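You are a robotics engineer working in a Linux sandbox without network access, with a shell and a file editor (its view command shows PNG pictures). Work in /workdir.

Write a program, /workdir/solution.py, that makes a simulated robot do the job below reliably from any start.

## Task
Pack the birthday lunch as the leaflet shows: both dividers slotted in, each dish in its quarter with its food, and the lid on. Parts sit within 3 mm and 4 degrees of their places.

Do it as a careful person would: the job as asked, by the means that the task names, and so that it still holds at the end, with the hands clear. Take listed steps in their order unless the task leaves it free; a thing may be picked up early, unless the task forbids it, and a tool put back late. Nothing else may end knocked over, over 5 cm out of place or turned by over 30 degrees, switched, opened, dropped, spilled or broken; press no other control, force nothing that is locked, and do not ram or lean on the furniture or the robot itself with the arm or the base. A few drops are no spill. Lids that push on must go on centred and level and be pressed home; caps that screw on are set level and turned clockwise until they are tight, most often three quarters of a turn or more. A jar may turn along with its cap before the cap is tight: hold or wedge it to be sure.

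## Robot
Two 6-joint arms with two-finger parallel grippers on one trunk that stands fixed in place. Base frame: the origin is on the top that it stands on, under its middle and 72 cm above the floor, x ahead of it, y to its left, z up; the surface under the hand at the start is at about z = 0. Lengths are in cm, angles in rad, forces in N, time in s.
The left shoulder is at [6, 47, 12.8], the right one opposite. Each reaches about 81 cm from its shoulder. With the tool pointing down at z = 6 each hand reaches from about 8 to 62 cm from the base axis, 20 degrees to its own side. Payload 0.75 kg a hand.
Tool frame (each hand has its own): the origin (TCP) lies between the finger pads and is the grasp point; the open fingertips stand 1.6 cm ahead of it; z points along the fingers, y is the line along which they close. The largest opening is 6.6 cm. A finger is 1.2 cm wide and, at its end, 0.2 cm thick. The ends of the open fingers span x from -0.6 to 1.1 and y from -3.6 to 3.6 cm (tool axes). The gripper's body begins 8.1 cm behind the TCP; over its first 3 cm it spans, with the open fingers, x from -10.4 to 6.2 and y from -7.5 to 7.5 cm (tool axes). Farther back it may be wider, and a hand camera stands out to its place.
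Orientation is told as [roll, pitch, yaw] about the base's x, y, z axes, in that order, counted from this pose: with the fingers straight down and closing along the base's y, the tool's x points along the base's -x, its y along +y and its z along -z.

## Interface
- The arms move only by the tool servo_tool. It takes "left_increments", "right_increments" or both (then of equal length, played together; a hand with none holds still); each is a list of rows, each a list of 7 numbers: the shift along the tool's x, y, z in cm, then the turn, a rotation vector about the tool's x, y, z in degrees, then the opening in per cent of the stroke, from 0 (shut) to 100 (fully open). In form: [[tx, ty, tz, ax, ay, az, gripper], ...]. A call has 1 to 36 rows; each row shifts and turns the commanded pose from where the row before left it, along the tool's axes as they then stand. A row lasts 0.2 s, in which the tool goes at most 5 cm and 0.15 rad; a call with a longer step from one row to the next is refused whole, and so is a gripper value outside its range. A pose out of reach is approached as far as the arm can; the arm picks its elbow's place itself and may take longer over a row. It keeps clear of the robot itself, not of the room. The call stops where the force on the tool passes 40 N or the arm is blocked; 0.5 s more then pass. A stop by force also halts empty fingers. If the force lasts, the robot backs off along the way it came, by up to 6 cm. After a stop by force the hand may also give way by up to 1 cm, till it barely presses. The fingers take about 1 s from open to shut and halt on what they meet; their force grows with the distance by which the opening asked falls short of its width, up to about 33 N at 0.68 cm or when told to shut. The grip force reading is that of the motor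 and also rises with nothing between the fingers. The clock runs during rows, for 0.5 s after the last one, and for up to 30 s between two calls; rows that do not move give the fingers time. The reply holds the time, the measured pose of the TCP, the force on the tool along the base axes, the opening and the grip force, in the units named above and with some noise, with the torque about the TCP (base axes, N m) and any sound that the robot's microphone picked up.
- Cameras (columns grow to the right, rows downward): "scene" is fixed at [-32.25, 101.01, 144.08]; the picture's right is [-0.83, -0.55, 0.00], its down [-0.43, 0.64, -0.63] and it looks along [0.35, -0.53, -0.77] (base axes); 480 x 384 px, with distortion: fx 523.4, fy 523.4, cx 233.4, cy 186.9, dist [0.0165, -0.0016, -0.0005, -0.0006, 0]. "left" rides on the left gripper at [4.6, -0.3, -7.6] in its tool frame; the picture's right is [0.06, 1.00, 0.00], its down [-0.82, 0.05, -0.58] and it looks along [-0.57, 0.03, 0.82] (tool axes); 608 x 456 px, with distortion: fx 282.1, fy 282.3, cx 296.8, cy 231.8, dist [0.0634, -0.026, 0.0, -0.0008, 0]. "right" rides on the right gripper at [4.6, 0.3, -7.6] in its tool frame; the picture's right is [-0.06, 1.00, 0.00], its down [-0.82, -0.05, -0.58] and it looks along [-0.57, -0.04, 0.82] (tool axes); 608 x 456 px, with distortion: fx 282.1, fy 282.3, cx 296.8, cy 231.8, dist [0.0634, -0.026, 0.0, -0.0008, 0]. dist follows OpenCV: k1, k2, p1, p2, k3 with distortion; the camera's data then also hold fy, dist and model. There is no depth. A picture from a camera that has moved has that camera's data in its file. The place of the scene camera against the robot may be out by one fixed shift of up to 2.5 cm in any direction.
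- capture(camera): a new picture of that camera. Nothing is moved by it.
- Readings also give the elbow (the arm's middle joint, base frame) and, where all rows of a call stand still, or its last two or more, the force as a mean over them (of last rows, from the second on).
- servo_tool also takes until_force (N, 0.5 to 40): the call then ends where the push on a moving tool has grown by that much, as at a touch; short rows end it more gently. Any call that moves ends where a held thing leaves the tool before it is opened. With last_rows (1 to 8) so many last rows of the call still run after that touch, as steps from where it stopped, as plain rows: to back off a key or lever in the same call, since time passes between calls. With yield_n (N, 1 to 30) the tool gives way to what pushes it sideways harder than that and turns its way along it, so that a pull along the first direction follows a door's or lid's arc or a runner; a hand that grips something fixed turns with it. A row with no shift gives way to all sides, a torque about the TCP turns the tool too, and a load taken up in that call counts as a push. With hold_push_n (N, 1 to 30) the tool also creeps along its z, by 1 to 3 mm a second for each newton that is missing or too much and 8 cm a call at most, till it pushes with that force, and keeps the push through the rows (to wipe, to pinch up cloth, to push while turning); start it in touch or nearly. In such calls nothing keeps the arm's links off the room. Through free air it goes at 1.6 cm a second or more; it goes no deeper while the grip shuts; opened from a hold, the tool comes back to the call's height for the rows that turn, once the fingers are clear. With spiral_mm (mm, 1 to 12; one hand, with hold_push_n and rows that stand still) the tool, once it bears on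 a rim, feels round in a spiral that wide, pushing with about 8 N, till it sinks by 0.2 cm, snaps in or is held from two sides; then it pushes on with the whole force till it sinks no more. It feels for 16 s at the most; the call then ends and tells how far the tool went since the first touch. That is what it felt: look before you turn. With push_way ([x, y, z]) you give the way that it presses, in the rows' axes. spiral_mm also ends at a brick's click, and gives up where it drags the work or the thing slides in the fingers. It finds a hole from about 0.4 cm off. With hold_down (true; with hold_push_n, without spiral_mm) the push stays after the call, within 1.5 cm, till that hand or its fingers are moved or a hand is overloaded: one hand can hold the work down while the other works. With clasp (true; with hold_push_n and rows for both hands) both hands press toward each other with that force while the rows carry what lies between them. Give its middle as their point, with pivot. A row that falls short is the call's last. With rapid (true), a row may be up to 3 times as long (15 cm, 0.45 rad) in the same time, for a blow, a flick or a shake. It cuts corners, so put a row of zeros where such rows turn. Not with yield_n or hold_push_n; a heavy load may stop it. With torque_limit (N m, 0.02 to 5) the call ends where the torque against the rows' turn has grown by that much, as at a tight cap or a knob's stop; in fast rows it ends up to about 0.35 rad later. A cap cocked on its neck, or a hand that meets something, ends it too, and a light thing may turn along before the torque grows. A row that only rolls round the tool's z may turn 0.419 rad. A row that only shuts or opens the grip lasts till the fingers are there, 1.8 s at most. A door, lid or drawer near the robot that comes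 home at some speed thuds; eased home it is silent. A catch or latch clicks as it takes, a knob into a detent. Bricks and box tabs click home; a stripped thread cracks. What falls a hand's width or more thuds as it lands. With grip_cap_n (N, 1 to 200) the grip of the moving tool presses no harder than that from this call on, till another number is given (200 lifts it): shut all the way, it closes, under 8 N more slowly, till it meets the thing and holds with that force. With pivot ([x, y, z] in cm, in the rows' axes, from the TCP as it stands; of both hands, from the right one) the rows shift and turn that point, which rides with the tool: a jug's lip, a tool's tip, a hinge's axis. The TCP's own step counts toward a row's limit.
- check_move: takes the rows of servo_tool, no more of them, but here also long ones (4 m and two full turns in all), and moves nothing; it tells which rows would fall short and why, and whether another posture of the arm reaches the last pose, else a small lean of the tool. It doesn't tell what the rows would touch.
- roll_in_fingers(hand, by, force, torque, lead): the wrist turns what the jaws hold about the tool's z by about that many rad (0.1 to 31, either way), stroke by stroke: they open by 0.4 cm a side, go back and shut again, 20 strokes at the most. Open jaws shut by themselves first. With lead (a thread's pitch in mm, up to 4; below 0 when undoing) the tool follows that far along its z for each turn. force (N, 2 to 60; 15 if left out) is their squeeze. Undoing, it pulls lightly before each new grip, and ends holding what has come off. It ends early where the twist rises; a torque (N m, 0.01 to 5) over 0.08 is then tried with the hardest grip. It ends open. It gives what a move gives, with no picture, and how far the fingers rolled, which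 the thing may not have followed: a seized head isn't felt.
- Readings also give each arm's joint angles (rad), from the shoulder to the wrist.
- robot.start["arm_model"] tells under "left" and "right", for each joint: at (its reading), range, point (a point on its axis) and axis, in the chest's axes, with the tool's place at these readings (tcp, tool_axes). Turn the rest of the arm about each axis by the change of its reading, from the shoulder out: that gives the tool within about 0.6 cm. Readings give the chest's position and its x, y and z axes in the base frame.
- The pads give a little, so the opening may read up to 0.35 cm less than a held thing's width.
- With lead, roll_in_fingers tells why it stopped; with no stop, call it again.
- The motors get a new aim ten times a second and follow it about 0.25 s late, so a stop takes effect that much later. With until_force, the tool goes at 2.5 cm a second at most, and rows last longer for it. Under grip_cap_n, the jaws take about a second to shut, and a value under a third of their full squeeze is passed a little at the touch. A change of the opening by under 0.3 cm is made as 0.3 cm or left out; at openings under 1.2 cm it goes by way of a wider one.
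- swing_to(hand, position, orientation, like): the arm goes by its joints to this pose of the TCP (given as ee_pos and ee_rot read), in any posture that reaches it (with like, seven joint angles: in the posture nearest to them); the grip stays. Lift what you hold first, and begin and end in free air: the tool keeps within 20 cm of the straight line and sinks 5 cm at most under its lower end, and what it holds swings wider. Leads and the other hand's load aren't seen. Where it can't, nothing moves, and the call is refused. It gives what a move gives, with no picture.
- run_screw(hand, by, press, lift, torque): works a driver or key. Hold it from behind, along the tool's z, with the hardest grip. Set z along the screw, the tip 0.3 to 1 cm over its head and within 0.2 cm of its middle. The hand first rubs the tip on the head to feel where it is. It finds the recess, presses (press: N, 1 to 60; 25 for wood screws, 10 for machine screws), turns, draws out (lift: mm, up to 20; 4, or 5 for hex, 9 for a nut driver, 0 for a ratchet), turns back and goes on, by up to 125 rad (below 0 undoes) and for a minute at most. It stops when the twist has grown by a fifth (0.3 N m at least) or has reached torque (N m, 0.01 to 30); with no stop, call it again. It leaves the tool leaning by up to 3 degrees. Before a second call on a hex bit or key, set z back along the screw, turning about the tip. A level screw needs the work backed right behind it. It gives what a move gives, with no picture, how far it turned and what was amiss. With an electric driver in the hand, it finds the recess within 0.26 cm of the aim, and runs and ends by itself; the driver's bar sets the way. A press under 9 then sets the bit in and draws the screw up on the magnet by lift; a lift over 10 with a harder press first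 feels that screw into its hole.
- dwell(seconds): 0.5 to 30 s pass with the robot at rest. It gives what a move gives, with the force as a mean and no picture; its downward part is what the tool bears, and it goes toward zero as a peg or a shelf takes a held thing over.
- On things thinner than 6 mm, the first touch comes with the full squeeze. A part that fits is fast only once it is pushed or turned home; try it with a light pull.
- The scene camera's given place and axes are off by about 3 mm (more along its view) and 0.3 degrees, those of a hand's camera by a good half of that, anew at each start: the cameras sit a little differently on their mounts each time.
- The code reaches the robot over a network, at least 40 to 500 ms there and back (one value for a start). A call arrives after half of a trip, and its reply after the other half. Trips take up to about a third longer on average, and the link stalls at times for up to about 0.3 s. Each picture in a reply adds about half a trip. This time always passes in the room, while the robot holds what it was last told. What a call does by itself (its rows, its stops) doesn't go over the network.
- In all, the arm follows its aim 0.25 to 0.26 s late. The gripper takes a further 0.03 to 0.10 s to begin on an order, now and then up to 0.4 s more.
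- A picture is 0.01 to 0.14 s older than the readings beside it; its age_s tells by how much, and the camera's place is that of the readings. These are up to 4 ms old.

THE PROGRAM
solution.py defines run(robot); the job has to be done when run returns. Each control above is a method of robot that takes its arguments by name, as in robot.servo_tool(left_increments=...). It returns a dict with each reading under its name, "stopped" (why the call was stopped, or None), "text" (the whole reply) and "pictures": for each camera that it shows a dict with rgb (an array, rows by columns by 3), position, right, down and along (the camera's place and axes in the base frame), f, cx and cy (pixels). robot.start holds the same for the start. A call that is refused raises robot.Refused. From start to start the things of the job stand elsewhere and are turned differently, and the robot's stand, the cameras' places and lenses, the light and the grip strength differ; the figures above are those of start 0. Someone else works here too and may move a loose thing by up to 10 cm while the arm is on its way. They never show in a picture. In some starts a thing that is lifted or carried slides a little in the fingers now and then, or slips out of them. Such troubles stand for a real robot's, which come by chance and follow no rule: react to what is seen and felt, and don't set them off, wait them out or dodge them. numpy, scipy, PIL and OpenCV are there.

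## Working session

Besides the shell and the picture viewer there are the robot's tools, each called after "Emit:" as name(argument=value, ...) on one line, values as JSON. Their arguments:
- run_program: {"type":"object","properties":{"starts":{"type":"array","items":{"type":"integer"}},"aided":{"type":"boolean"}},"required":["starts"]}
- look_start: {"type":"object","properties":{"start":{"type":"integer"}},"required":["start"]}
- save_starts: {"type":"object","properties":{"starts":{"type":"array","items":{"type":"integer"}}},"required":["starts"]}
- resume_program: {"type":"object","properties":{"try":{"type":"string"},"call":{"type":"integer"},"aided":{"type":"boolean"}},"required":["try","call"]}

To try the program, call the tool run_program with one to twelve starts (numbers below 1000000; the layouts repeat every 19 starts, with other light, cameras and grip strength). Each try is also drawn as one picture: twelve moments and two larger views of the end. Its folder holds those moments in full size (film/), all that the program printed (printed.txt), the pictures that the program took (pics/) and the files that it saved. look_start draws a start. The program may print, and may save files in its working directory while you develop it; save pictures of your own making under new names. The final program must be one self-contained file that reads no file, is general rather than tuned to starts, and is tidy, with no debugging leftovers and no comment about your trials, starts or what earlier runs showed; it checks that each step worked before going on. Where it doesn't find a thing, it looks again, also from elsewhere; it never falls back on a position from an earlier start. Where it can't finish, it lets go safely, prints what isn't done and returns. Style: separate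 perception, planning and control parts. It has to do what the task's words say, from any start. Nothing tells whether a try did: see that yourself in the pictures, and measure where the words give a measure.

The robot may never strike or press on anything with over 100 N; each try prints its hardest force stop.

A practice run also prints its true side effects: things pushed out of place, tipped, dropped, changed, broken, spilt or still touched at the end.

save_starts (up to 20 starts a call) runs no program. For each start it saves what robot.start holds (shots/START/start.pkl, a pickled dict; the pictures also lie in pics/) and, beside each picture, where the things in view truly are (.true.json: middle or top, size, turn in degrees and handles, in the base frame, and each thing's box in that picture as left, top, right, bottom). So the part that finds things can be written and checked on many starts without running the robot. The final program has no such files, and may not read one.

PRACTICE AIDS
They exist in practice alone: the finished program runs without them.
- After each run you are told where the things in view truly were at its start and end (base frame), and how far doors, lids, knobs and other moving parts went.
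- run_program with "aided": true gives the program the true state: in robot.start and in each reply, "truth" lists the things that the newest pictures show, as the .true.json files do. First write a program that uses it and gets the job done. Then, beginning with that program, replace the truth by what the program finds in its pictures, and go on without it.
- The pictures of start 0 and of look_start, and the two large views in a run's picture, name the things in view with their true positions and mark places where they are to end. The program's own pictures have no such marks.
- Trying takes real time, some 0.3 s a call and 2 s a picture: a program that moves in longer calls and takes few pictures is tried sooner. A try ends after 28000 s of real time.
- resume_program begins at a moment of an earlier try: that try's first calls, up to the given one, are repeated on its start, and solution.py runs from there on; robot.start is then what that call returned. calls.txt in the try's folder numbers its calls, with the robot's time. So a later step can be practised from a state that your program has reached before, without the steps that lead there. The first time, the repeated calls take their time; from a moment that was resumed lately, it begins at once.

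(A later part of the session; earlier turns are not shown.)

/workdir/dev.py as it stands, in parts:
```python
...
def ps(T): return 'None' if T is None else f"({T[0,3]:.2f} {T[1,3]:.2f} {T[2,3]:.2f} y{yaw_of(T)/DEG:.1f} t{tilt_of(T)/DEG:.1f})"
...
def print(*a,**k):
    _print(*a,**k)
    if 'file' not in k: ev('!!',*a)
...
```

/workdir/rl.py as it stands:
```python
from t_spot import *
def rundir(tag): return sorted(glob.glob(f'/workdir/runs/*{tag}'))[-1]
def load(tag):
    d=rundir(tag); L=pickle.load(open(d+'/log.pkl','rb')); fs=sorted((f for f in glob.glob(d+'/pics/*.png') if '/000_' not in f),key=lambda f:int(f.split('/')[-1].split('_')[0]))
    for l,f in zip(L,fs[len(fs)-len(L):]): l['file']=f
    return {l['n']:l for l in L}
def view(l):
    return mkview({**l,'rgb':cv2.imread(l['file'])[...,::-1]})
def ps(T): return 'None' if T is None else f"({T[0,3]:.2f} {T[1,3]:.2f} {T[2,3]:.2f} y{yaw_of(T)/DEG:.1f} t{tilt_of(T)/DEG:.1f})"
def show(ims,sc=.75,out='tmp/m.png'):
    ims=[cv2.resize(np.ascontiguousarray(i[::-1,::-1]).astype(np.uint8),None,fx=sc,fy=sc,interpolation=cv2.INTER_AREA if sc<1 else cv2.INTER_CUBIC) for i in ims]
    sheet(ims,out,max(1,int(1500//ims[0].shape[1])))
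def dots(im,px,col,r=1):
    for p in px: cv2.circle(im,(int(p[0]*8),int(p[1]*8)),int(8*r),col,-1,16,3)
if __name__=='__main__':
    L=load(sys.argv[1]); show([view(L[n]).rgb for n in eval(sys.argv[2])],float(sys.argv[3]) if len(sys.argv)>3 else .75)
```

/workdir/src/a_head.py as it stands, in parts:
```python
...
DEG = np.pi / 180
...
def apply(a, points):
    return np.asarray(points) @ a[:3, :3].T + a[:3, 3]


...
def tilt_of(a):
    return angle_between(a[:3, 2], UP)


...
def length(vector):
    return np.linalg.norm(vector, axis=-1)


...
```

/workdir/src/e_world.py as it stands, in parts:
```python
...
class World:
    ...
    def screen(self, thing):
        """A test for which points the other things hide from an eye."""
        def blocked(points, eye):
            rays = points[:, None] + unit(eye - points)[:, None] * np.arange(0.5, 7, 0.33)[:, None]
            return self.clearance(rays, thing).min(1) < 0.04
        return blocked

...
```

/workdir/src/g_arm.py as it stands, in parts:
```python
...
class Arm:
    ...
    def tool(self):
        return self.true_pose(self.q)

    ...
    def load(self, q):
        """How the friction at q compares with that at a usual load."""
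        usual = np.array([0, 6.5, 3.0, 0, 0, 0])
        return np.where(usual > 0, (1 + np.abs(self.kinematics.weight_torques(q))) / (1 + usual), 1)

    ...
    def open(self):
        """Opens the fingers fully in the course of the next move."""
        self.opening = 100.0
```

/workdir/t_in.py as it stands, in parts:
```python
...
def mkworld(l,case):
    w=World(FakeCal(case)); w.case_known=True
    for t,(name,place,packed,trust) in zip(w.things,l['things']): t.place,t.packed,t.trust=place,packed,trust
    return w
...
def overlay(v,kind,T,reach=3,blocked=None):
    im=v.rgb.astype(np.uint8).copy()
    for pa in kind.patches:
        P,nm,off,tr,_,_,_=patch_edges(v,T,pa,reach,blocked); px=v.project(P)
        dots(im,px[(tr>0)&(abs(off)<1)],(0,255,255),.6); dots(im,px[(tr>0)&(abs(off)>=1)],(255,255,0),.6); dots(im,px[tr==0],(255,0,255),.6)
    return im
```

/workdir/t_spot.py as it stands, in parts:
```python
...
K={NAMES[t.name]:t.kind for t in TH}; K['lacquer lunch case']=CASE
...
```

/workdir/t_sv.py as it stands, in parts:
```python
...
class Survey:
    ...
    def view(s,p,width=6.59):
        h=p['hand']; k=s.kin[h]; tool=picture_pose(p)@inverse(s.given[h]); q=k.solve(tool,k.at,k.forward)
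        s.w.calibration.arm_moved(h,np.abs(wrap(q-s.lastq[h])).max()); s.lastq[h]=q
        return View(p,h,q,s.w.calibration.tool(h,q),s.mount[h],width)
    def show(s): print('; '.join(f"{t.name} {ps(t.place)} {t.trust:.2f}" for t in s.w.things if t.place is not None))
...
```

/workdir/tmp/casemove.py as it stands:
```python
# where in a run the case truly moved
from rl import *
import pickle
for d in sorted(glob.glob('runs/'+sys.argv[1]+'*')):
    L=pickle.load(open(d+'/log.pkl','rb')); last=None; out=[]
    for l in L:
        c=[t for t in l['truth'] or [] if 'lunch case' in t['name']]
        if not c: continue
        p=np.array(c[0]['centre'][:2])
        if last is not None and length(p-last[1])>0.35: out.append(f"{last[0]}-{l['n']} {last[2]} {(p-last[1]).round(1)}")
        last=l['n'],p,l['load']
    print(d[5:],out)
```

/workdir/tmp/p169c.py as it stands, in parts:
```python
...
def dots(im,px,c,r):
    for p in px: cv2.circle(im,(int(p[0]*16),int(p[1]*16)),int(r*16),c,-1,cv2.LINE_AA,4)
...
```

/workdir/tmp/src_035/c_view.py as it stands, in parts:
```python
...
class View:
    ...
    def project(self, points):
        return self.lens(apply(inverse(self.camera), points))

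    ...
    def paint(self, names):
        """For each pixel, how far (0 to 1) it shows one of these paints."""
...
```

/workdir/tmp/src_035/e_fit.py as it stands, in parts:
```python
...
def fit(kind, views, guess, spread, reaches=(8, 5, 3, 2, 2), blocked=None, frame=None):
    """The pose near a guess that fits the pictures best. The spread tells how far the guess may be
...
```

```bash
cd /workdir && ./py rl.py 048_start179 "[56,59,67,80,82,84]" 0.8 && cp tmp/m.png tmp/m1.png && ./py rl.py 048_start153 "[53,55,59,67]" 1.0 && cp tmp/m.png tmp/m2.png; sed -n 52,84p runs/048_start179/texts.txt | cut -c1-260
```

```text
52 servo_tool left t=112.6 pos=[25.89, -4.89, 17.77] F=[-1.8, 4.6, -2.6] w=0.38 ff=33.0 | left joints allow a turn about the tool's z of: [1.047, -4.887]
53 capture left t=None pos=None F=None w=None ff=None | taken
54 servo_tool left t=121.3 pos=[27.85, 7.19, 21.75] F=[3.0, -3.2, 1.3] w=0.38 ff=33.4 | left joints allow a turn about the tool's z of: [4.363, -1.571]
55 servo_tool left t=124.8 pos=[27.83, 11.08, 17.67] F=[2.0, -2.4, 0.2] w=0.38 ff=33.3 | left joints allow a turn about the tool's z of: [5.585, -0.524]
56 capture left t=None pos=None F=None w=None ff=None | taken
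57 servo_tool left t=126.7 pos=[27.55, 16.88, 17.79] F=[2.6, -2.4, 0.7] w=0.38 ff=33.4 | left joints allow a turn about the tool's z of: [5.411, -0.524]
58 servo_tool left t=129.2 pos=[27.77, 17.31, 9.45] F=[0.1, 0.6, 1.9] w=0.38 ff=33.1 | left joints allow a turn about the tool's z of: [5.411, -0.524]
59 capture left t=None pos=None F=None w=None ff=None | taken
60 servo_tool left t=131.2 pos=[27.92, 17.25, 8.38] F=[-0.2, 0.0, 0.8] w=0.38 ff=32.6 | left joints allow a turn about the tool's z of: [5.411, -0.524]
61 servo_tool left t=132.9 pos=[28.05, 16.61, 8.47] F=[-1.4, 3.6, -0.3] w=0.38 ff=33.1 | left joints allow a turn about the tool's z of: [5.411, -0.524]
62 servo_tool left t=135.0 pos=[28.07, 16.78, 7.62] F=[1.6, -0.7, -0.4] w=0.38 ff=32.6 | left joints allow a turn about the tool's z of: [5.411, -0.698]
63 servo_tool left t=140.7 pos=[28.07, 16.84, 6.52] F=[-2.0, 1.6, 0.0] w=0.38 ff=33.4 | left joints allow a turn about the tool's z of: [5.411, -0.698]
64 servo_tool left t=142.9 pos=[28.04, 16.96, 5.17] F=[0.1, 0.4, -1.3] w=0.38 ff=32.9 | left joints allow a turn about the tool's z of: [5.411, -0.698] stopped in row 6 (left hand): the force on the tool changed by as much as was asked; the commanded pose now 
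65 servo_tool left t=144.2 pos=[28.08, 16.96, 5.34] F=[-0.9, 0.5, -3.6] w=0.38 ff=32.9 | left joints allow a turn about the tool's z of: [5.411, -0.698]
66 servo_tool left t=147.0 pos=[27.98, 17.01, 18.66] F=[-0.1, -1.1, -2.0] w=0.38 ff=32.9 | left joints allow a turn about the tool's z of: [5.411, -0.524]
67 capture left t=None pos=None F=None w=None ff=None | taken
68 servo_tool left t=150.3 pos=[12.16, -3.23, 18.64] F=[-0.8, 4.2, -1.7] w=0.38 ff=33.3 | left joints allow a turn about the tool's z of: [5.411, -0.524]
69 servo_tool left t=153.0 pos=[12.59, -3.0, 5.16] F=[-0.6, 0.0, 0.2] w=0.38 ff=32.5 | left joints allow a turn about the tool's z of: [5.411, -0.698]
70 servo_tool left t=154.1 pos=[12.53, -3.1, 4.83] F=[-0.5, 3.1, -1.1] w=0.38 ff=33.0 | left joints allow a turn about the tool's z of: [5.411, -0.524]
71 servo_tool left t=155.2 pos=[12.5, -3.24, 4.94] F=[-0.6, 0.3, -0.2] w=0.38 ff=32.8 | left joints allow a turn about the tool's z of: [5.411, -0.524]
72 servo_tool left t=156.3 pos=[12.36, -3.36, 4.9] F=[0.1, -0.4, 0.5] w=0.38 ff=33.2 | left joints allow a turn about the tool's z of: [5.411, -0.524]
73 servo_tool left t=157.4 pos=[12.6, -3.31, 4.85] F=[-0.4, 0.8, 0.6] w=0.38 ff=33.5 | left joints allow a turn about the tool's z of: [5.411, -0.524]
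74 servo_tool left t=158.5 pos=[12.38, -3.1, 4.89] F=[-1.0, -0.3, -1.2] w=0.38 ff=32.7 | left joints allow a turn about the tool's z of: [5.411, -0.524]
75 servo_tool left t=161.6 pos=[12.46, -3.52, 2.48] F=[-1.0, -0.1, 0.6] w=0.38 ff=33.1 | left joints allow a turn about the tool's z of: [5.411, -0.698] stopped in row 9 (left hand): the force on the tool changed by as much as was asked; the commanded pose now
76 servo_tool left t=163.1 pos=[12.55, -3.78, 2.83] F=[-0.4, -1.0, -1.4] w=2.08 ff=0.0 | left joints allow a turn about the tool's z of: [5.411, -0.698]
77 servo_tool left t=164.4 pos=[12.62, -4.06, 9.61] F=[0.5, -0.2, -1.0] w=2.08 ff=0.0 | left joints allow a turn about the tool's z of: [5.411, -0.524]
78 swing_to left t=165.3 pos=[12.52, -4.07, 9.46] F=[1.0, -2.5, 0.2] w=2.08 ff=0.0 | 
79 servo_tool left t=167.9 pos=[29.93, 15.35, 18.28] F=[-0.2, 0.7, -1.7] w=6.59 ff=0.1 | left joints allow a turn about the tool's z of: [3.84, -2.094]
80 capture left t=None pos=None F=None w=None ff=None | taken
81 servo_tool left t=170.3 pos=[15.51, 2.44, 14.33] F=[0.5, -0.5, 1.0] w=6.59 ff=0.1 | left joints allow a turn about the tool's z of: [4.538, -1.396]
82 capture left t=None pos=None F=None w=None ff=None | taken
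83 servo_tool left t=172.1 pos=[15.94, -6.93, 15.01] F=[-0.7, 4.0, -0.2] w=6.59 ff=0.0 | left joints allow a turn about the tool's z of: [4.712, -1.222]
84 capture left t=None pos=None F=None w=None ff=None | taken
```

View /workdir/tmp/m1.png

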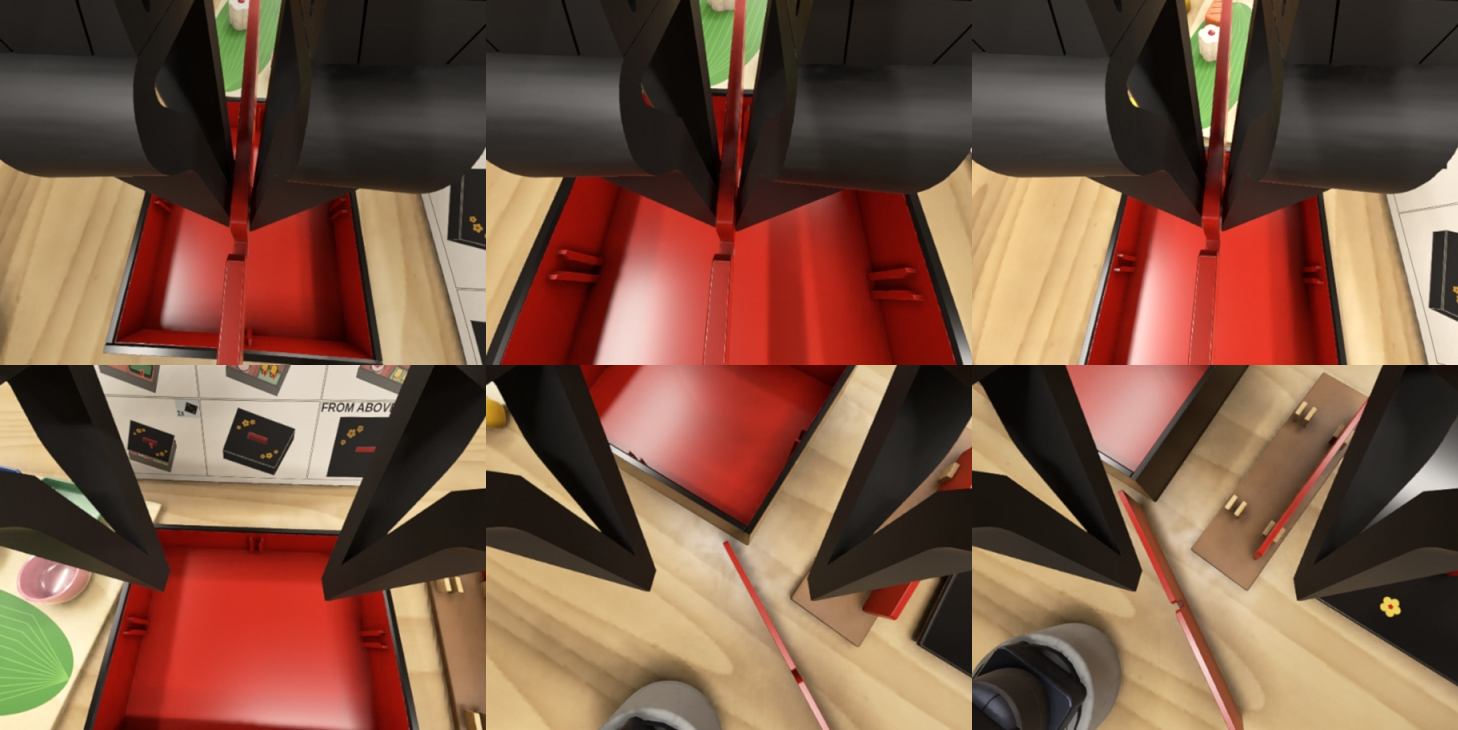

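View /workdir/tmp/m2.png

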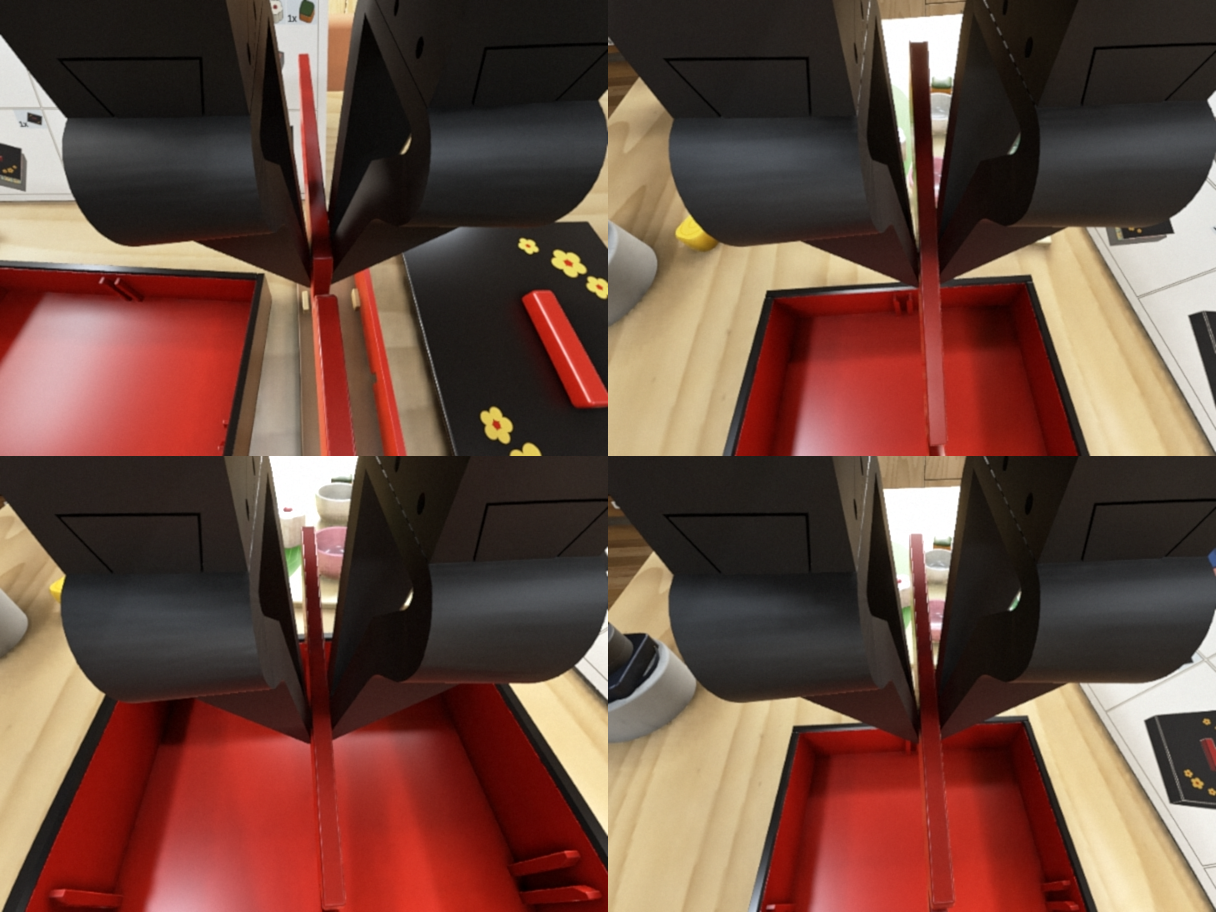

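```bash
cd /workdir && grep -H "did not go all the way" runs/*/events.txt runs/*/printed.txt | sort -u | cut -c1-160; echo; grep -h -c "pressed" runs/04[0-9]*/events.txt | tr '\n' ' '; ./py tmp/casemove.py 048 | tail -20; ls runs | cut -d_ -f1 | uniq -c | tr '\n' ' '
```

```text
runs/014_start19/events.txt:118 !! short divider: the short divider did not go all the way down
runs/014_start19/printed.txt:short divider: the short divider did not go all the way down
runs/014_start24/events.txt:183 !! long divider: the long divider did not go all the way down
runs/014_start24/events.txt:282 !! short divider: the short divider did not go all the way down
runs/014_start24/events.txt:74 !! long divider: the long divider did not go all the way down
runs/014_start24/printed.txt:long divider: the long divider did not go all the way down
runs/014_start24/printed.txt:short divider: the short divider did not go all the way down
runs/021_start1/events.txt:106 !! long divider: the long divider did not go all the way down
runs/021_start1/events.txt:117 !! long divider: the long divider did not go all the way down
runs/021_start1/events.txt:128 !! long divider: the long divider did not go all the way down
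runs/021_start1/events.txt:88 !! long divider: the long divider did not go all the way down
runs/021_start1/events.txt:99 !! long divider: the long divider did not go all the way down
runs/021_start1/printed.txt:long divider: the long divider did not go all the way down
runs/022_start7/events.txt:622 !! lid: the lid did not go all the way down
runs/022_start7/printed.txt:lid: the lid did not go all the way down
runs/023_start13/events.txt:102 !! long divider: the long divider did not go all the way down
runs/023_start13/printed.txt:long divider: the long divider did not go all the way down
runs/023_start5/events.txt:894 !! lid: the lid did not go all the way down
runs/023_start5/events.txt:95 !! short divider: the short divider did not go all the way down
runs/023_start5/printed.txt:lid: the lid did not go all the way down
runs/023_start5/printed.txt:short divider: the short divider did not go all the way down
runs/024_start40/events.txt:56 !! long divider: the long divider did not go all the way down
runs/024_start40/printed.txt:long divider: the long divider did not go all the way down
runs/024_start46/events.txt:613 !! lid: the lid did not go all the way down
runs/024_start46/printed.txt:lid: the lid did not go all the way down
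runs/027_start56/events.txt:64 !! long divider: the long divider did not go all the way down
runs/027_start56/printed.txt:long divider: the long divider did not go all the way down
runs/027_start68/events.txt:59 !! long divider: the long divider did not go all the way down
runs/027_start68/printed.txt:long divider: the long divider did not go all the way down
runs/036_start162/printed.txt:long divider: the long divider did not go all the way down
runs/044_start4/events.txt:60 !! long divider: the long divider did not go all the way down
runs/044_start4/printed.txt:long divider: the long divider did not go all the way down
runs/045_start173/printed.txt:long divider: the long divider did not go all the way down
runs/047_start178/events.txt:389 !! omelette: the omelette did not go all the way down
runs/047_start178/printed.txt:omelette: the omelette did not go all the way down
runs/048_start153/events.txt:64 !! long divider: the long divider did not go all the way down
runs/048_start153/printed.txt:long divider: the long divider did not go all the way down
runs/048_start179/events.txt:64 !! long divider: the long divider did not go all the way down
runs/048_start179/printed.txt:long divider: the long divider did not go all the way down

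1 1 1 1 1 0 1 1 0 0 0 0 0 3 3 3 3 3 3 3 3 3 3 3 3 3 2 2 2 2 2 2 0 2 048_start134 []
048_start153 ['55-59 long divider [-0.2 -2.5]', '59-67 long divider [ 0.  -0.7]']
048_start162 []
048_start173 []
048_start176 ['56-70 long divider [ 0.1 -0.4]', '93-105 short divider [-0.3 -0.4]']
048_start177 ['58-68 long divider [ 0.  -0.4]']
048_start179 []
048_start187 []
      1 002       1 003       3 004       1 005       1 006       1 007       1 008      12 009       1 010       1 011       1 012       1 013       2 014       1 016       1 017       1 018       1 019       3 020       4 021       8 022       6 023      12 024       3 025       1 026      12 027       1 028       1 029       6 030       4 031       2 032       2 033      12 034      12 035      12 036       1 037       1 038       1 039       1 040       1 041       1 042       1 043      12 044      12 045       1 046      12 047       8 048 
```

```bash
cd /workdir && cat > tmp/c1.py <<'E'
from t_in import *
import collections
# in-hand divider pictures with truth
rows=[]
for d in sorted(glob.glob('/workdir/runs/*')):
    if not os.path.exists(d+'/log.pkl') or int(os.path.basename(d)[:3])<24: continue
    try: L=load(os.path.basename(d))
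    except Exception as e: continue
    for n,l in L.items():
        if l.get('load') and 'divider' in l['load'] and l.get('truth') and 'tool' in l and 'file' in l:
            ts=[t for t in l['truth'] if t['name']==l['load']]
            if not ts: continue
            t=ts[0]; T=l['tool']@l['held']; k=K[l['load']]
            m=apply(T,k.middle); dz=t['centre'][2]-m[2]; dt=t['tilt']-tilt_of(T)/DEG
            rows.append((os.path.basename(d),n,l['load'],round(dz,2),round(dt,1),round(float(length(np.array(t['centre'][:2])-m[:2])),2)))
pickle.dump(rows,open('/workdir/tmp/divrows.pkl','wb'))
print(len(rows))
for r in rows:
    if r[3]<-0.9 or abs(r[4])>3: print(r)
E
./py tmp/c1.py
```

```text
Traceback (most recent call last):
  File "/workdir/tmp/c1.py", line 6, in <module>
    if not os.path.exists(d+'/log.pkl') or int(os.path.basename(d)[:3])<24: continue
           ^^
NameError: name 'os' is not defined. Did you mean: 'ps'? Or did you forget to import 'os'?
```

```bash
cd /workdir && sed -i 's/^import collections/import collections,os/' tmp/c1.py && ./py tmp/c1.py; for r in 044_start4 027_start56 027_start68 024_start40; do echo == $r; grep -B6 -A3 "did not go all" runs/$r/events.txt | cut -c1-200; done
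```

```text
539
('024_start39', 50, 'long divider', np.float64(-0.09), np.float64(4.8), 0.22)
('024_start39', 52, 'long divider', np.float64(-0.11), np.float64(3.8), 0.14)
('024_start39', 55, 'long divider', np.float64(-0.09), np.float64(3.9), 0.11)
('024_start40', 59, 'long divider', np.float64(-0.37), np.float64(4.4), 0.47)
('027_start56', 67, 'long divider', np.float64(-0.13), np.float64(4.9), 0.27)
('027_start68', 50, 'long divider', np.float64(-0.15), np.float64(6.6), 0.21)
('027_start68', 62, 'long divider', np.float64(-0.14), np.float64(7.5), 0.25)
('030_start59', 52, 'long divider', np.float64(-1.54), np.float64(7.4), 0.23)
('035_start134', 56, 'long divider', np.float64(-0.22), np.float64(3.6), 0.24)
('035_start134', 59, 'long divider', np.float64(-0.25), np.float64(3.5), 0.17)
('044_start1', 84, 'short divider', np.float64(-2.3), np.float64(-0.2), 0.02)
('044_start8', 54, 'long divider', np.float64(0.01), np.float64(-3.3), 0.19)
('047_start176', 87, 'short divider', np.float64(-2.39), np.float64(3.5), 0.17)
('047_start176', 89, 'short divider', np.float64(-2.49), np.float64(3.9), 0.1)
('047_start176', 92, 'short divider', np.float64(-0.65), np.float64(3.2), 0.12)
('047_start187', 52, 'long divider', np.float64(-3.62), np.float64(15.8), 1.91)
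('047_start187', 55, 'long divider', np.float64(-3.6), np.float64(15.8), 1.89)
('048_start153', 55, 'long divider', np.float64(-3.47), np.float64(36.5), 2.52)
('048_start153', 59, 'long divider', np.float64(-2.22), np.float64(17.3), 3.21)
('048_start153', 67, 'long divider', np.float64(-1.85), np.float64(13.4), 3.22)
('048_start179', 116, 'long divider', np.float64(-14.86), np.float64(-0.4), 18.76)
('048_start179', 119, 'long divider', np.float64(-18.19), np.float64(-0.3), 20.42)
('048_start179', 121, 'long divider', np.float64(-18.17), np.float64(-0.5), 20.31)
== 044_start4
46   confirm 0.84/0.78 [-0.   -0.01  0.    0.01]
49   took r goal cost 0.5 pitch 0 w 0.39
50   inhand firm [0. 0. 0. 0. 0. 0.] true(29.5 -25.1 7.3 y-1.0 t0) (28.32 -25.60 7.34 y-1.6 t0.4)
52   inhand firm [0. 0. 0. 0. 0. 0.] true(27.4 -12.4 6.9 y-93.0 t1) (26.52 -12.85 7.03 y-93.8 t0.4)
55   inhand firm [0. 0. 0. 0. 0. 0.] true(27.1 -6.0 6.2 y-93.0 t3) (26.32 -6.33 6.78 y-94.2 t3.3)
56   steady True 0 [-0.06  0.   -0.06 -0.09  0.13  0.19]
60 !! long divider: the long divider did not go all the way down
63   inhand firm [0. 0. 0. 0. 0. 0.] true(27.3 -6.2 15.5 y-93.0 t4) (26.55 -6.67 16.36 y-93.8 t1.9)
71   leads r [-3 10  0 -1  0 -1] [-3  9  4  3 -1  0]
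77 locate long divider r 0.77/0.98 (11.51 -5.05 0.01 y-90.2 t0.0) true(12.3 -4.8 0.0 y-89.0 t0)
== 027_start56
47   confirm 0.74/0.66 [0.   0.   0.01 0.03]
50   took r goal cost 0.5 pitch 0 w 0.39
51   inhand firm [0. 0. 0. 0. 0. 0.] true(29.6 -34.9 7.0 y0.0 t0) (29.47 -35.24 7.09 y0.7 t0.1)
53   inhand firm [0. 0. 0. 0. 0. 0.] true(28.1 -23.2 10.0 y90.0 t1) (28.13 -23.49 10.25 y90.6 t0.4)
58   inhand firm [0. 0. 0. 0. 0. 0.] true(28.0 -14.6 6.1 y89.0 t3) (27.89 -14.71 6.82 y89.8 t3.4)
60   steady True 1 [ 0.03 -0.09 -0.05 -0.3  -0.11  0.16]
64 !! long divider: the long divider did not go all the way down
67   inhand firm [0. 0. 0. 0. 0. 0.] true(28.3 -14.9 6.8 y89.0 t5) (28.09 -15.07 7.93 y89.2 t0.1)
76   leads r [ -2   2   8   1 -13   5] [ 1  2 10  1 -9  1]
80 locate long divider r 0.55/1.00 (11.62 -0.10 0.01 y59.4 t0.0) true(11.9 0.1 0.0 y59.0 t0)
== 027_start68
44   confirm 0.73/0.78 [0.   0.03 0.   0.04]
47   took r goal cost 0.6 pitch 6 w 0.38
48   inhand firm [0. 0. 0. 0. 0. 0.] true(29.6 -15.0 6.9 y0.0 t3) (29.83 -14.97 7.32 y0.9 t0.3)
50   inhand firm [0. 0. 0. 0. 0. 0.] true(27.5 -1.5 5.6 y89.0 t7) (27.65 -1.58 7.06 y90.2 t0.1)
53   inhand firm [0. 0. 0. 0. 0. 0.] true(27.3 4.5 6.1 y89.0 t3) (27.50 4.66 6.82 y89.6 t3.3)
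55   steady True 1 [-0.02  0.05 -0.05  0.06  0.15 -0.24]
59 !! long divider: the long divider did not go all the way down
62   inhand firm [0. 0. 0. 0. 0. 0.] true(27.8 4.5 6.5 y90.0 t8) (28.06 4.54 8.14 y90.2 t0.5)
69   steady False 5 [-0.08 -0.11 -0.12 -0.1   0.15  0.06]
73   leads r [  0   8  -1  -2 -19   1] [-1  9  8  1 -1  3]
== 024_start40
42   confirm 0.87/0.77 [-0.01 -0.01  0.01  0.02]
45   took r goal cost 0.5 pitch 0 w 0.37
46   inhand firm [0. 0. 0. 0. 0. 0.] true(29.6 -24.8 7.2 y0.0 t0) (29.58 -25.00 7.34 y0.3 t0.2)
48   inhand firm [0. 0. 0. 0. 0. 0.] true(27.0 -12.1 6.3 y-93.0 t3) (26.73 -12.26 7.19 y-92.0 t0.3)
51   inhand firm [0. 0. 0. 0. 0. 0.] true(26.9 -5.8 6.3 y-92.0 t1) (26.49 -5.92 6.75 y-92.4 t3.2)
52   steady True 0 [ 0.02 -0.05 -0.06 -0.16  0.16 -0.13]
56 !! long divider: the long divider did not go all the way down
59   inhand firm [0. 0. 0. 0. 0. 0.] true(27.0 -6.2 6.9 y-92.0 t5) (26.64 -6.52 8.27 y-92.3 t0.6)
66   steady False 5 [-0.05 -0.2   0.05 -0.62  0.24  0.04]
70   leads r [  0  -6  -3   2 -20  -1] [ 0 -1  6  0 -7 -4]
```

```bash
cd /workdir && for p in 044_start4:60 027_start56:64 027_start68:59 024_start40:56 048_start179:64 048_start153:64; do r=${p%:*}; n=${p#*:}; echo == $r; sed -n "$((n-4)),$((n+1))p" runs/$r/texts.txt | sed 's/|.*stopped/| stopped/; s/| left joints.*//; s/| right joints.*//' | cut -c1-140; done; echo; echo "good ones"; for r in 047_start180 047_start181 047_start182; do n=$(grep -m1 pressed runs/$r/events.txt | cut -d' ' -f1); sed -n "$((n-2)),$((n))p" runs/$r/texts.txt | sed 's/|.*stopped/| stopped/; s/| left joints.*//; s/| right joints.*//' | cut -c1-140; done; grep -h pressed runs/047*/events.txt | cut -c1-100 | head -40
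```

```text
== 044_start4
56 servo_tool right t=99.5 pos=[26.45, -6.07, 8.3] F=[0.3, 0.2, 1.2] w=0.39 ff=33.2 
57 servo_tool right t=101.1 pos=[26.36, -6.58, 8.51] F=[0.9, 3.7, -0.3] w=0.39 ff=33.6 
58 servo_tool right t=102.9 pos=[26.49, -6.47, 7.79] F=[-1.2, -0.7, 1.4] w=0.39 ff=32.9 
59 servo_tool right t=108.5 pos=[26.59, -6.33, 6.79] F=[-1.3, -2.3, 2.2] w=0.39 ff=33.0 
60 servo_tool right t=110.1 pos=[26.63, -6.36, 6.45] F=[0.2, -0.5, 0.8] w=0.39 ff=33.4 | stopped in row 4 (right hand): the force on the too
61 servo_tool right t=111.2 pos=[26.57, -6.37, 6.49] F=[0.8, 1.4, -1.6] w=0.39 ff=32.6 
== 027_start56
60 servo_tool right t=126.1 pos=[27.89, -12.59, 8.54] F=[-0.8, -0.1, -1.7] w=0.39 ff=25.4 
61 servo_tool right t=127.7 pos=[27.74, -13.02, 8.78] F=[2.1, 3.5, -0.7] w=0.39 ff=26.1 
62 servo_tool right t=129.9 pos=[27.72, -12.9, 7.65] F=[-2.5, -1.0, 0.0] w=0.39 ff=25.7 
63 servo_tool right t=135.7 pos=[28.04, -12.71, 6.76] F=[3.4, 3.2, 3.2] w=0.39 ff=25.8 
64 servo_tool right t=137.3 pos=[27.98, -12.85, 6.6] F=[-0.8, -0.6, -2.1] w=0.39 ff=25.9 | stopped in row 4 (right hand): the force on the t
65 servo_tool right t=138.7 pos=[28.04, -12.75, 6.87] F=[0.2, -0.9, -2.0] w=0.39 ff=26.4 
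== 027_start68
55 servo_tool right t=117.3 pos=[27.71, 2.82, 8.54] F=[0.0, 0.3, -0.3] w=0.38 ff=32.9 
56 servo_tool right t=119.2 pos=[27.63, 2.2, 8.6] F=[1.1, 5.4, -0.2] w=0.38 ff=33.6 
57 servo_tool right t=121.0 pos=[27.86, 2.21, 7.85] F=[-2.1, -2.2, -0.4] w=0.38 ff=33.2 
58 servo_tool right t=127.0 pos=[27.99, 2.49, 6.88] F=[0.8, 2.1, 8.1] w=0.38 ff=32.9 
59 servo_tool right t=128.7 pos=[27.97, 2.38, 7.11] F=[-1.0, -3.8, -0.6] w=0.38 ff=32.8 | stopped in row 4 (right hand): the force on the to
60 servo_tool right t=130.2 pos=[28.04, 2.57, 7.6] F=[0.2, 1.1, -0.4] w=0.38 ff=32.8 
== 024_start40
52 servo_tool right t=108.8 pos=[26.64, -7.15, 8.3] F=[0.1, -1.6, 1.6] w=0.37 ff=32.4 
53 servo_tool right t=110.4 pos=[26.5, -7.66, 8.47] F=[1.7, 2.5, -0.9] w=0.37 ff=33.3 
54 servo_tool right t=112.1 pos=[26.55, -7.59, 7.69] F=[-2.1, -3.0, -0.1] w=0.37 ff=32.7 
55 servo_tool right t=117.8 pos=[26.68, -7.43, 6.87] F=[-1.9, -4.1, 3.1] w=0.37 ff=33.3 
56 servo_tool right t=119.3 pos=[26.64, -7.57, 6.68] F=[-0.1, -2.0, -1.1] w=0.37 ff=33.3 | stopped in row 3 (right hand): the force on the t
57 servo_tool right t=120.6 pos=[26.56, -7.71, 6.86] F=[0.0, -0.9, -1.5] w=0.37 ff=32.9 
== 048_start179
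60 servo_tool left t=131.2 pos=[27.92, 17.25, 8.38] F=[-0.2, 0.0, 0.8] w=0.38 ff=32.6 
61 servo_tool left t=132.9 pos=[28.05, 16.61, 8.47] F=[-1.4, 3.6, -0.3] w=0.38 ff=33.1 
62 servo_tool left t=135.0 pos=[28.07, 16.78, 7.62] F=[1.6, -0.7, -0.4] w=0.38 ff=32.6 
63 servo_tool left t=140.7 pos=[28.07, 16.84, 6.52] F=[-2.0, 1.6, 0.0] w=0.38 ff=33.4 
64 servo_tool left t=142.9 pos=[28.04, 16.96, 5.17] F=[0.1, 0.4, -1.3] w=0.38 ff=32.9 | stopped in row 6 (left hand): the force on the tool 
65 servo_tool left t=144.2 pos=[28.08, 16.96, 5.34] F=[-0.9, 0.5, -3.6] w=0.38 ff=32.9 
== 048_start153
60 servo_tool right t=141.2 pos=[26.65, -16.15, 8.52] F=[0.1, 2.9, 4.0] w=0.43 ff=31.8 
61 servo_tool right t=143.2 pos=[26.51, -16.54, 8.65] F=[1.9, 3.8, -1.0] w=0.4 ff=32.4 
62 servo_tool right t=145.6 pos=[26.45, -16.52, 7.63] F=[-1.7, 0.0, -0.8] w=0.4 ff=32.0 
63 servo_tool right t=151.7 pos=[26.69, -16.33, 7.0] F=[0.0, 0.1, 15.6] w=0.43 ff=31.7 
64 servo_tool right t=153.5 pos=[26.7, -16.33, 6.99] F=[-0.4, -0.9, 0.5] w=0.43 ff=32.0 | stopped in row 4 (right hand): the force on the to
65 servo_tool right t=155.2 pos=[26.71, -16.31, 7.1] F=[1.0, 1.1, -1.8] w=0.43 ff=32.1 

good ones
61 servo_tool right t=112.9 pos=[28.25, -6.56, 7.45] F=[-0.9, -2.9, -0.1] w=0.43 ff=21.9 
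62 servo_tool right t=118.8 pos=[28.28, -6.37, 6.57] F=[-2.6, -2.6, 1.0] w=0.43 ff=22.1 
63 servo_tool right t=121.9 pos=[28.17, -6.6, 3.28] F=[-0.4, -0.8, -2.3] w=0.43 ff=21.6 | stopped in row 11 (right hand): the force on the t
63 servo_tool right t=121.2 pos=[27.11, -8.7, 7.65] F=[-1.1, -2.1, -0.2] w=0.38 ff=33.0 
64 servo_tool right t=127.1 pos=[27.1, -8.52, 6.49] F=[-1.7, -3.6, -0.4] w=0.38 ff=33.3 
65 servo_tool right t=130.5 pos=[27.1, -8.7, 3.0] F=[-0.8, -0.2, 0.9] w=0.38 ff=32.5 | stopped in row 12 (right hand): the force on the tool
60 servo_tool right t=116.2 pos=[27.68, 2.45, 7.95] F=[-1.4, -2.4, -0.8] w=0.37 ff=33.2 
61 servo_tool right t=122.1 pos=[27.69, 2.49, 6.77] F=[-0.2, 1.1, 0.9] w=0.37 ff=32.9 
62 servo_tool right t=125.3 pos=[27.7, 2.62, 3.58] F=[0.1, -0.1, -0.6] w=0.37 ff=33.7 | stopped in row 12 (right hand): the force on the too
65   pressed (28.38 -5.39 0.59 y-89.8 t0.1) [-0.2, -0.6, 0.2] stopped in row 11 (right hand): the fo
136   pressed (28.58 -3.38 0.75 y-1.1 t0.7) [0.0, 0.0, -0.3] stopped in row 12 (right hand): the for
676   pressed (28.80 -3.23 5.02 y88.8 t0.3) [-2.4, -2.4, -2.1] stopped in row 5 (right hand): the fo
99   pressed (33.39 -19.63 0.34 y-94.4 t0.1) [0.1, -1.3, 1.2] stopped in row 12 (right hand): the fo
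135   pressed (33.14 -19.64 0.62 y-5.0 t0.0) [0.6, -0.5, -0.6] stopped in row 12 (right hand): the f
922   pressed (33.43 -19.66 4.91 y-94.2 t0.1) [0.0, 1.2, 2.4] stopped in row 5 (right hand): the for
59   pressed (27.39 -9.16 0.59 y-90.0 t0.3) [0.4, 0.1, -0.6] stopped in row 12 (right hand): the for
110   pressed (27.17 -9.18 0.69 y0.1 t0.3) [-0.6, -0.5, -0.4] stopped in row 12 (right hand): the fo
706   pressed (27.31 -9.05 5.22 y90.2 t0.3) [-1.0, -1.3, -1.5] stopped in row 5 (right hand): the fo
67   pressed (28.21 15.13 0.43 y-89.7 t0.4) [-1.3, 2.0, 1.8] stopped in row 12 (left hand): the forc
109   pressed (28.28 15.27 0.50 y0.0 t0.7) [0.3, -0.6, 3.1] stopped in row 12 (left hand): the force
505   pressed (28.35 15.49 4.89 y90.6 t0.5) [0.2, 0.4, 0.8] stopped in row 7 (right hand): the force
63   pressed (28.26 -5.44 0.76 y-90.2 t0.3) [-0.4, -0.8, -2.3] stopped in row 11 (right hand): the f
97   pressed (28.26 -5.48 0.63 y-0.3 t0.2) [-1.6, -3.2, -1.5] stopped in row 12 (right hand): the fo
623   pressed (27.97 -5.44 4.93 y90.5 t0.1) [-0.8, -1.7, -0.6] stopped in row 5 (right hand): the fo
65   pressed (26.76 -7.70 0.61 y-90.7 t0.3) [-0.8, -0.2, 0.9] stopped in row 12 (right hand): the fo
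127   pressed (26.79 -7.56 0.58 y-0.6 t0.6) [-1.6, -0.9, 0.7] stopped in row 12 (right hand): the fo
653   pressed (27.10 -7.00 4.92 y89.4 t0.4) [-0.4, 0.9, -1.2] stopped in row 3 (right hand): the for
62   pressed (27.43 4.36 0.70 y89.6 t0.4) [0.1, -0.1, -0.6] stopped in row 12 (right hand): the forc
97   pressed (27.35 4.20 0.65 y179.3 t0.7) [1.0, 2.3, 1.0] stopped in row 12 (right hand): the force
524   pressed (27.51 4.02 5.02 y89.0 t0.4) [-1.9, -1.1, -3.7] stopped in row 4 (right hand): the for
65   pressed (27.96 -5.18 0.64 y-90.2 t0.1) [-1.4, -0.5, 0.2] stopped in row 12 (right hand): the fo
99   pressed (27.93 -4.92 0.63 y0.0 t0.4) [-1.2, -0.5, -0.5] stopped in row 12 (right hand): the for
592   pressed (28.00 -4.77 5.03 y90.3 t0.3) [-1.5, -3.1, -2.8] stopped in row 4 (right hand): the fo
117   pressed (26.72 -18.88 0.57 y-87.3 t0.4) [-0.4, 0.5, -1.3] stopped in row 11 (right hand): the 
149   pressed (26.65 -18.79 0.61 y2.4 t0.5) [1.3, 0.8, -1.1] stopped in row 11 (right hand): the for
707   pressed (26.47 -18.87 4.93 y92.7 t0.3) [-0.4, -0.1, -2.0] stopped in row 4 (right hand): the f
61   pressed (27.46 -5.07 0.60 y-90.7 t0.2) [-1.5, -1.5, 0.1] stopped in row 12 (right hand): the fo
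92   pressed (27.27 -5.25 0.53 y-0.5 t0.2) [-0.9, 0.4, 4.8] stopped in row 12 (right hand): the forc
489   pressed (27.43 -4.84 4.88 y89.6 t0.5) [-0.4, 0.2, -1.6] stopped in row 3 (right hand): the for
64   pressed (26.48 -7.10 0.59 y-93.4 t0.1) [0.2, 1.0, -1.8] stopped in row 12 (right hand): the for
104   pressed (26.38 -7.24 0.62 y-3.4 t0.2) [0.1, -0.3, -1.2] stopped in row 12 (right hand): the fo
704   pressed (26.42 -7.32 4.94 y86.6 t0.1) [-0.7, -0.7, -1.3] stopped in row 3 (right hand): the fo
89   pressed (27.34 -5.67 0.65 y89.2 t0.3) [-0.5, -0.7, -1.0] stopped in row 12 (right hand): the fo
121   pressed (27.31 -5.58 0.60 y-0.6 t0.4) [-0.1, -0.4, -0.3] stopped in row 12 (right hand): the f
553   pressed (27.45 -5.43 4.96 y89.4 t0.2) [-0.7, -1.5, -0.8] stopped in row 5 (right hand): the fo
```

```bash
cd /workdir && cat t_spot.py | head -40; cat > tmp/c2.py <<'E'
from t_in import *
L=load('048_start179')
for n in (84,88,92,98,104,134):
    print(n,[(t[0],ps(t[1]),round(t[3],2)) for t in L[n]['things'][:2]])
l1,l2=L[82],L[84]
w=mkworld(l2,l2['case']); t=w.things[0]; vs=[view(l1),view(l2)]
s=fit(t.kind,vs,t.place,(1,1,.5,.15,.15,.3),(14,9,6,4,3,2,2),w.screen(t)); print(ps(s.place),s.score,s.seen)
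ims=[overlay(v,t.kind,s.place) for v in vs]+[np.dstack([v.paint(('red',))*255]*3) for v in vs]
ims+=[view(L[n]).rgb for n in (88,132)]
show(ims,.8)
E
./py tmp/c2.py
```

```text
from crops import *
import glob,time
TH=leaflet_steps()
NAMES={'long divider':'long divider','short divider':'short divider','blue dish':'blue oblong dish','green dish':'green oblong dish','white dish':'white round dish','pink dish':'pink round dish','salmon':'grilled salmon piece','omelette':'omelette slice','pumpkin':'simmered pumpkin piece','rice':'moulded rice','lid':'lacquer lid'}
K={NAMES[t.name]:t.kind for t in TH}; K['lacquer lunch case']=CASE
if __name__=='__main__':
  from collections import defaultdict
  good=defaultdict(list); bad=defaultdict(list); t0=time.time(); nv=0
  for d in sorted(glob.glob('runs/009_*')):
    if d.endswith('22'): continue
    tr,L=pickle.load(open(d+'/log.pkl','rb'))
    for i,l in enumerate(L):
        if l['tag']!='survey': continue
        v=mkview(l); nv+=1
        for n,k in K.items():
            lev=0.8 if 'divider' in n else 0 if 'lac' in n else .6
            ts=[t for t in l['truth'] if t['name']==n] or [t for t in tr.values() if t['name']==n]
            for s,T in spot(k,v,lev,3):
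                if s<.2: continue
                f=fit(k,[v],T,(1,1,.4,.03,.03,.3),(6,4,3,2,2))
                e=min(length(T[:2,3]-t['centre'][:2]) for t in ts); e2=min(length(f.place[:2,3]-t['centre'][:2]) for t in ts)
                (good if min(e,e2)<1.5 else bad)[n].append((s,f.score,f.seen,e2,int(d[-2:]),i,*f.place[:2,3]))
  print('per view',(time.time()-t0)/nv)
  for n in K:
    g=np.array(good[n]); b=np.array(bad[n]).reshape(-1,8)
    print(n,len(g),'spot',np.percentile(g[:,0],[0,25,50]),'fit',np.percentile(g[:,1],[0,25,50]),'err',np.percentile(g[:,3],[50,90,100]),'| bad',len(b)); 
    for r in b[np.argsort(-b[:,0]*b[:,1])[:2]]: print('     ',r)
84 [('long divider', '(11.55 -5.25 0.02 y-119.5 t0.4)', 0.5), ('short divider', '(27.72 -9.33 0.90 y-3.0 t1.4)', np.float64(0.92))]
88 [('long divider', 'None', 0.0), ('short divider', '(27.72 -9.33 0.90 y-3.0 t1.4)', np.float64(0.92))]
92 [('long divider', '(30.50 -9.44 -0.00 y-3.2 t0.0)', np.float64(0.57)), ('short divider', '(12.74 -3.36 0.41 y60.8 t0.6)', np.float64(0.85))]
98 [('long divider', '(26.02 -9.05 0.00 y-3.2 t0.0)', np.float64(0.56)), ('short divider', '(12.74 -3.36 0.41 y60.8 t0.6)', np.float64(0.85))]
104 [('long divider', '(29.95 -9.47 0.80 y-3.3 t0.0)', np.float64(0.59)), ('short divider', '(12.74 -3.36 0.41 y60.8 t0.6)', np.float64(0.85))]
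134 [('long divider', '(9.00 13.02 -0.74 y119.8 t0.2)', 0.5), ('short divider', '(12.74 -3.36 0.41 y60.8 t0.6)', np.float64(0.85))]
(11.74 -4.99 -0.41 y-119.0 t5.1) 0.5268502443035763 0.833592534992224
```

View /workdir/tmp/m.png

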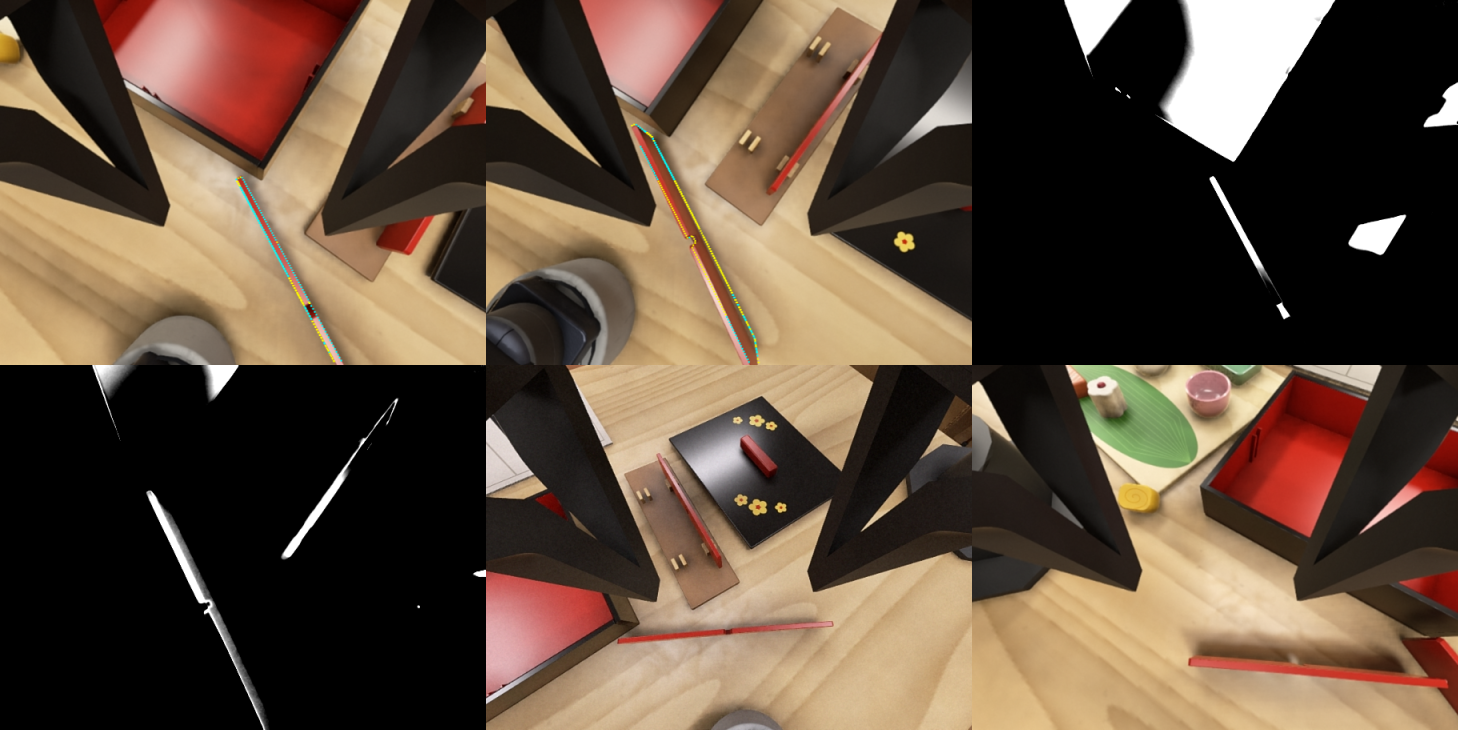

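```bash
cd /workdir && cat > tmp/c3.py <<'E'
# dataset of in-hand divider pictures; held = the pose that was assumed before the look
from t_in import *
import os
rows=pickle.load(open('/workdir/tmp/divrows.pkl','rb'))
out=[]; cur=None
for d,n,name,dz,dt,dxy in rows:
    if d!=cur: L=load(d); cur=d
    l=L[n]
    if dxy>10: continue
    t=[t for t in l['truth'] if t['name']==name][0]
    e={k:l[k] for k in l if k not in('truth','things')}; e.update(d=d,dz=dz,dt=dt,dxy=dxy,true=t); out.append(e)
pickle.dump(out,open('/workdir/tmp/divset.pkl','wb')); print(len(out), out[0].keys(), out[0]['true'])
sl=[e for e in out if e['dz']<-.9 or abs(e['dt'])>6]
ims=[]
for e in sl:
    v=view(e); im=v.rgb.astype(np.uint8).copy(); k=K[e['load']]; h=k.solids[0].half
    for s in(1,-1): dots(im,v.project(apply(v.tool@e['held'],[(x,s*h[1],4) for x in np.linspace(-h[0],h[0],40)])),(0,255,255),.7)
    im=im[:,230:400].copy(); im=np.ascontiguousarray(im[::-1,::-1]); cv2.putText(im,f"{e['d'][9:]} {e['dz']} {e['dt']}",(2,14),0,.42,(255,255,255)); ims.append(im[::-1,::-1])
show(ims,1.25)
E
./py tmp/c3.py
```

```text
536 dict_keys(['n', 'hand', 'q', 'f', 'c', 'dist', 'width', 'case', 'load', 'held', 'tool', 'mount', 'file', 'd', 'dz', 'dt', 'dxy', 'true']) {'name': 'long divider', 'centre': [29.5, -20.0, 9.2], 'size': [22.7, 0.5, 4.0], 'yaw': 0.0, 'tilt': 0, 'foot_top_z': [7.2, 11.2]}
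```

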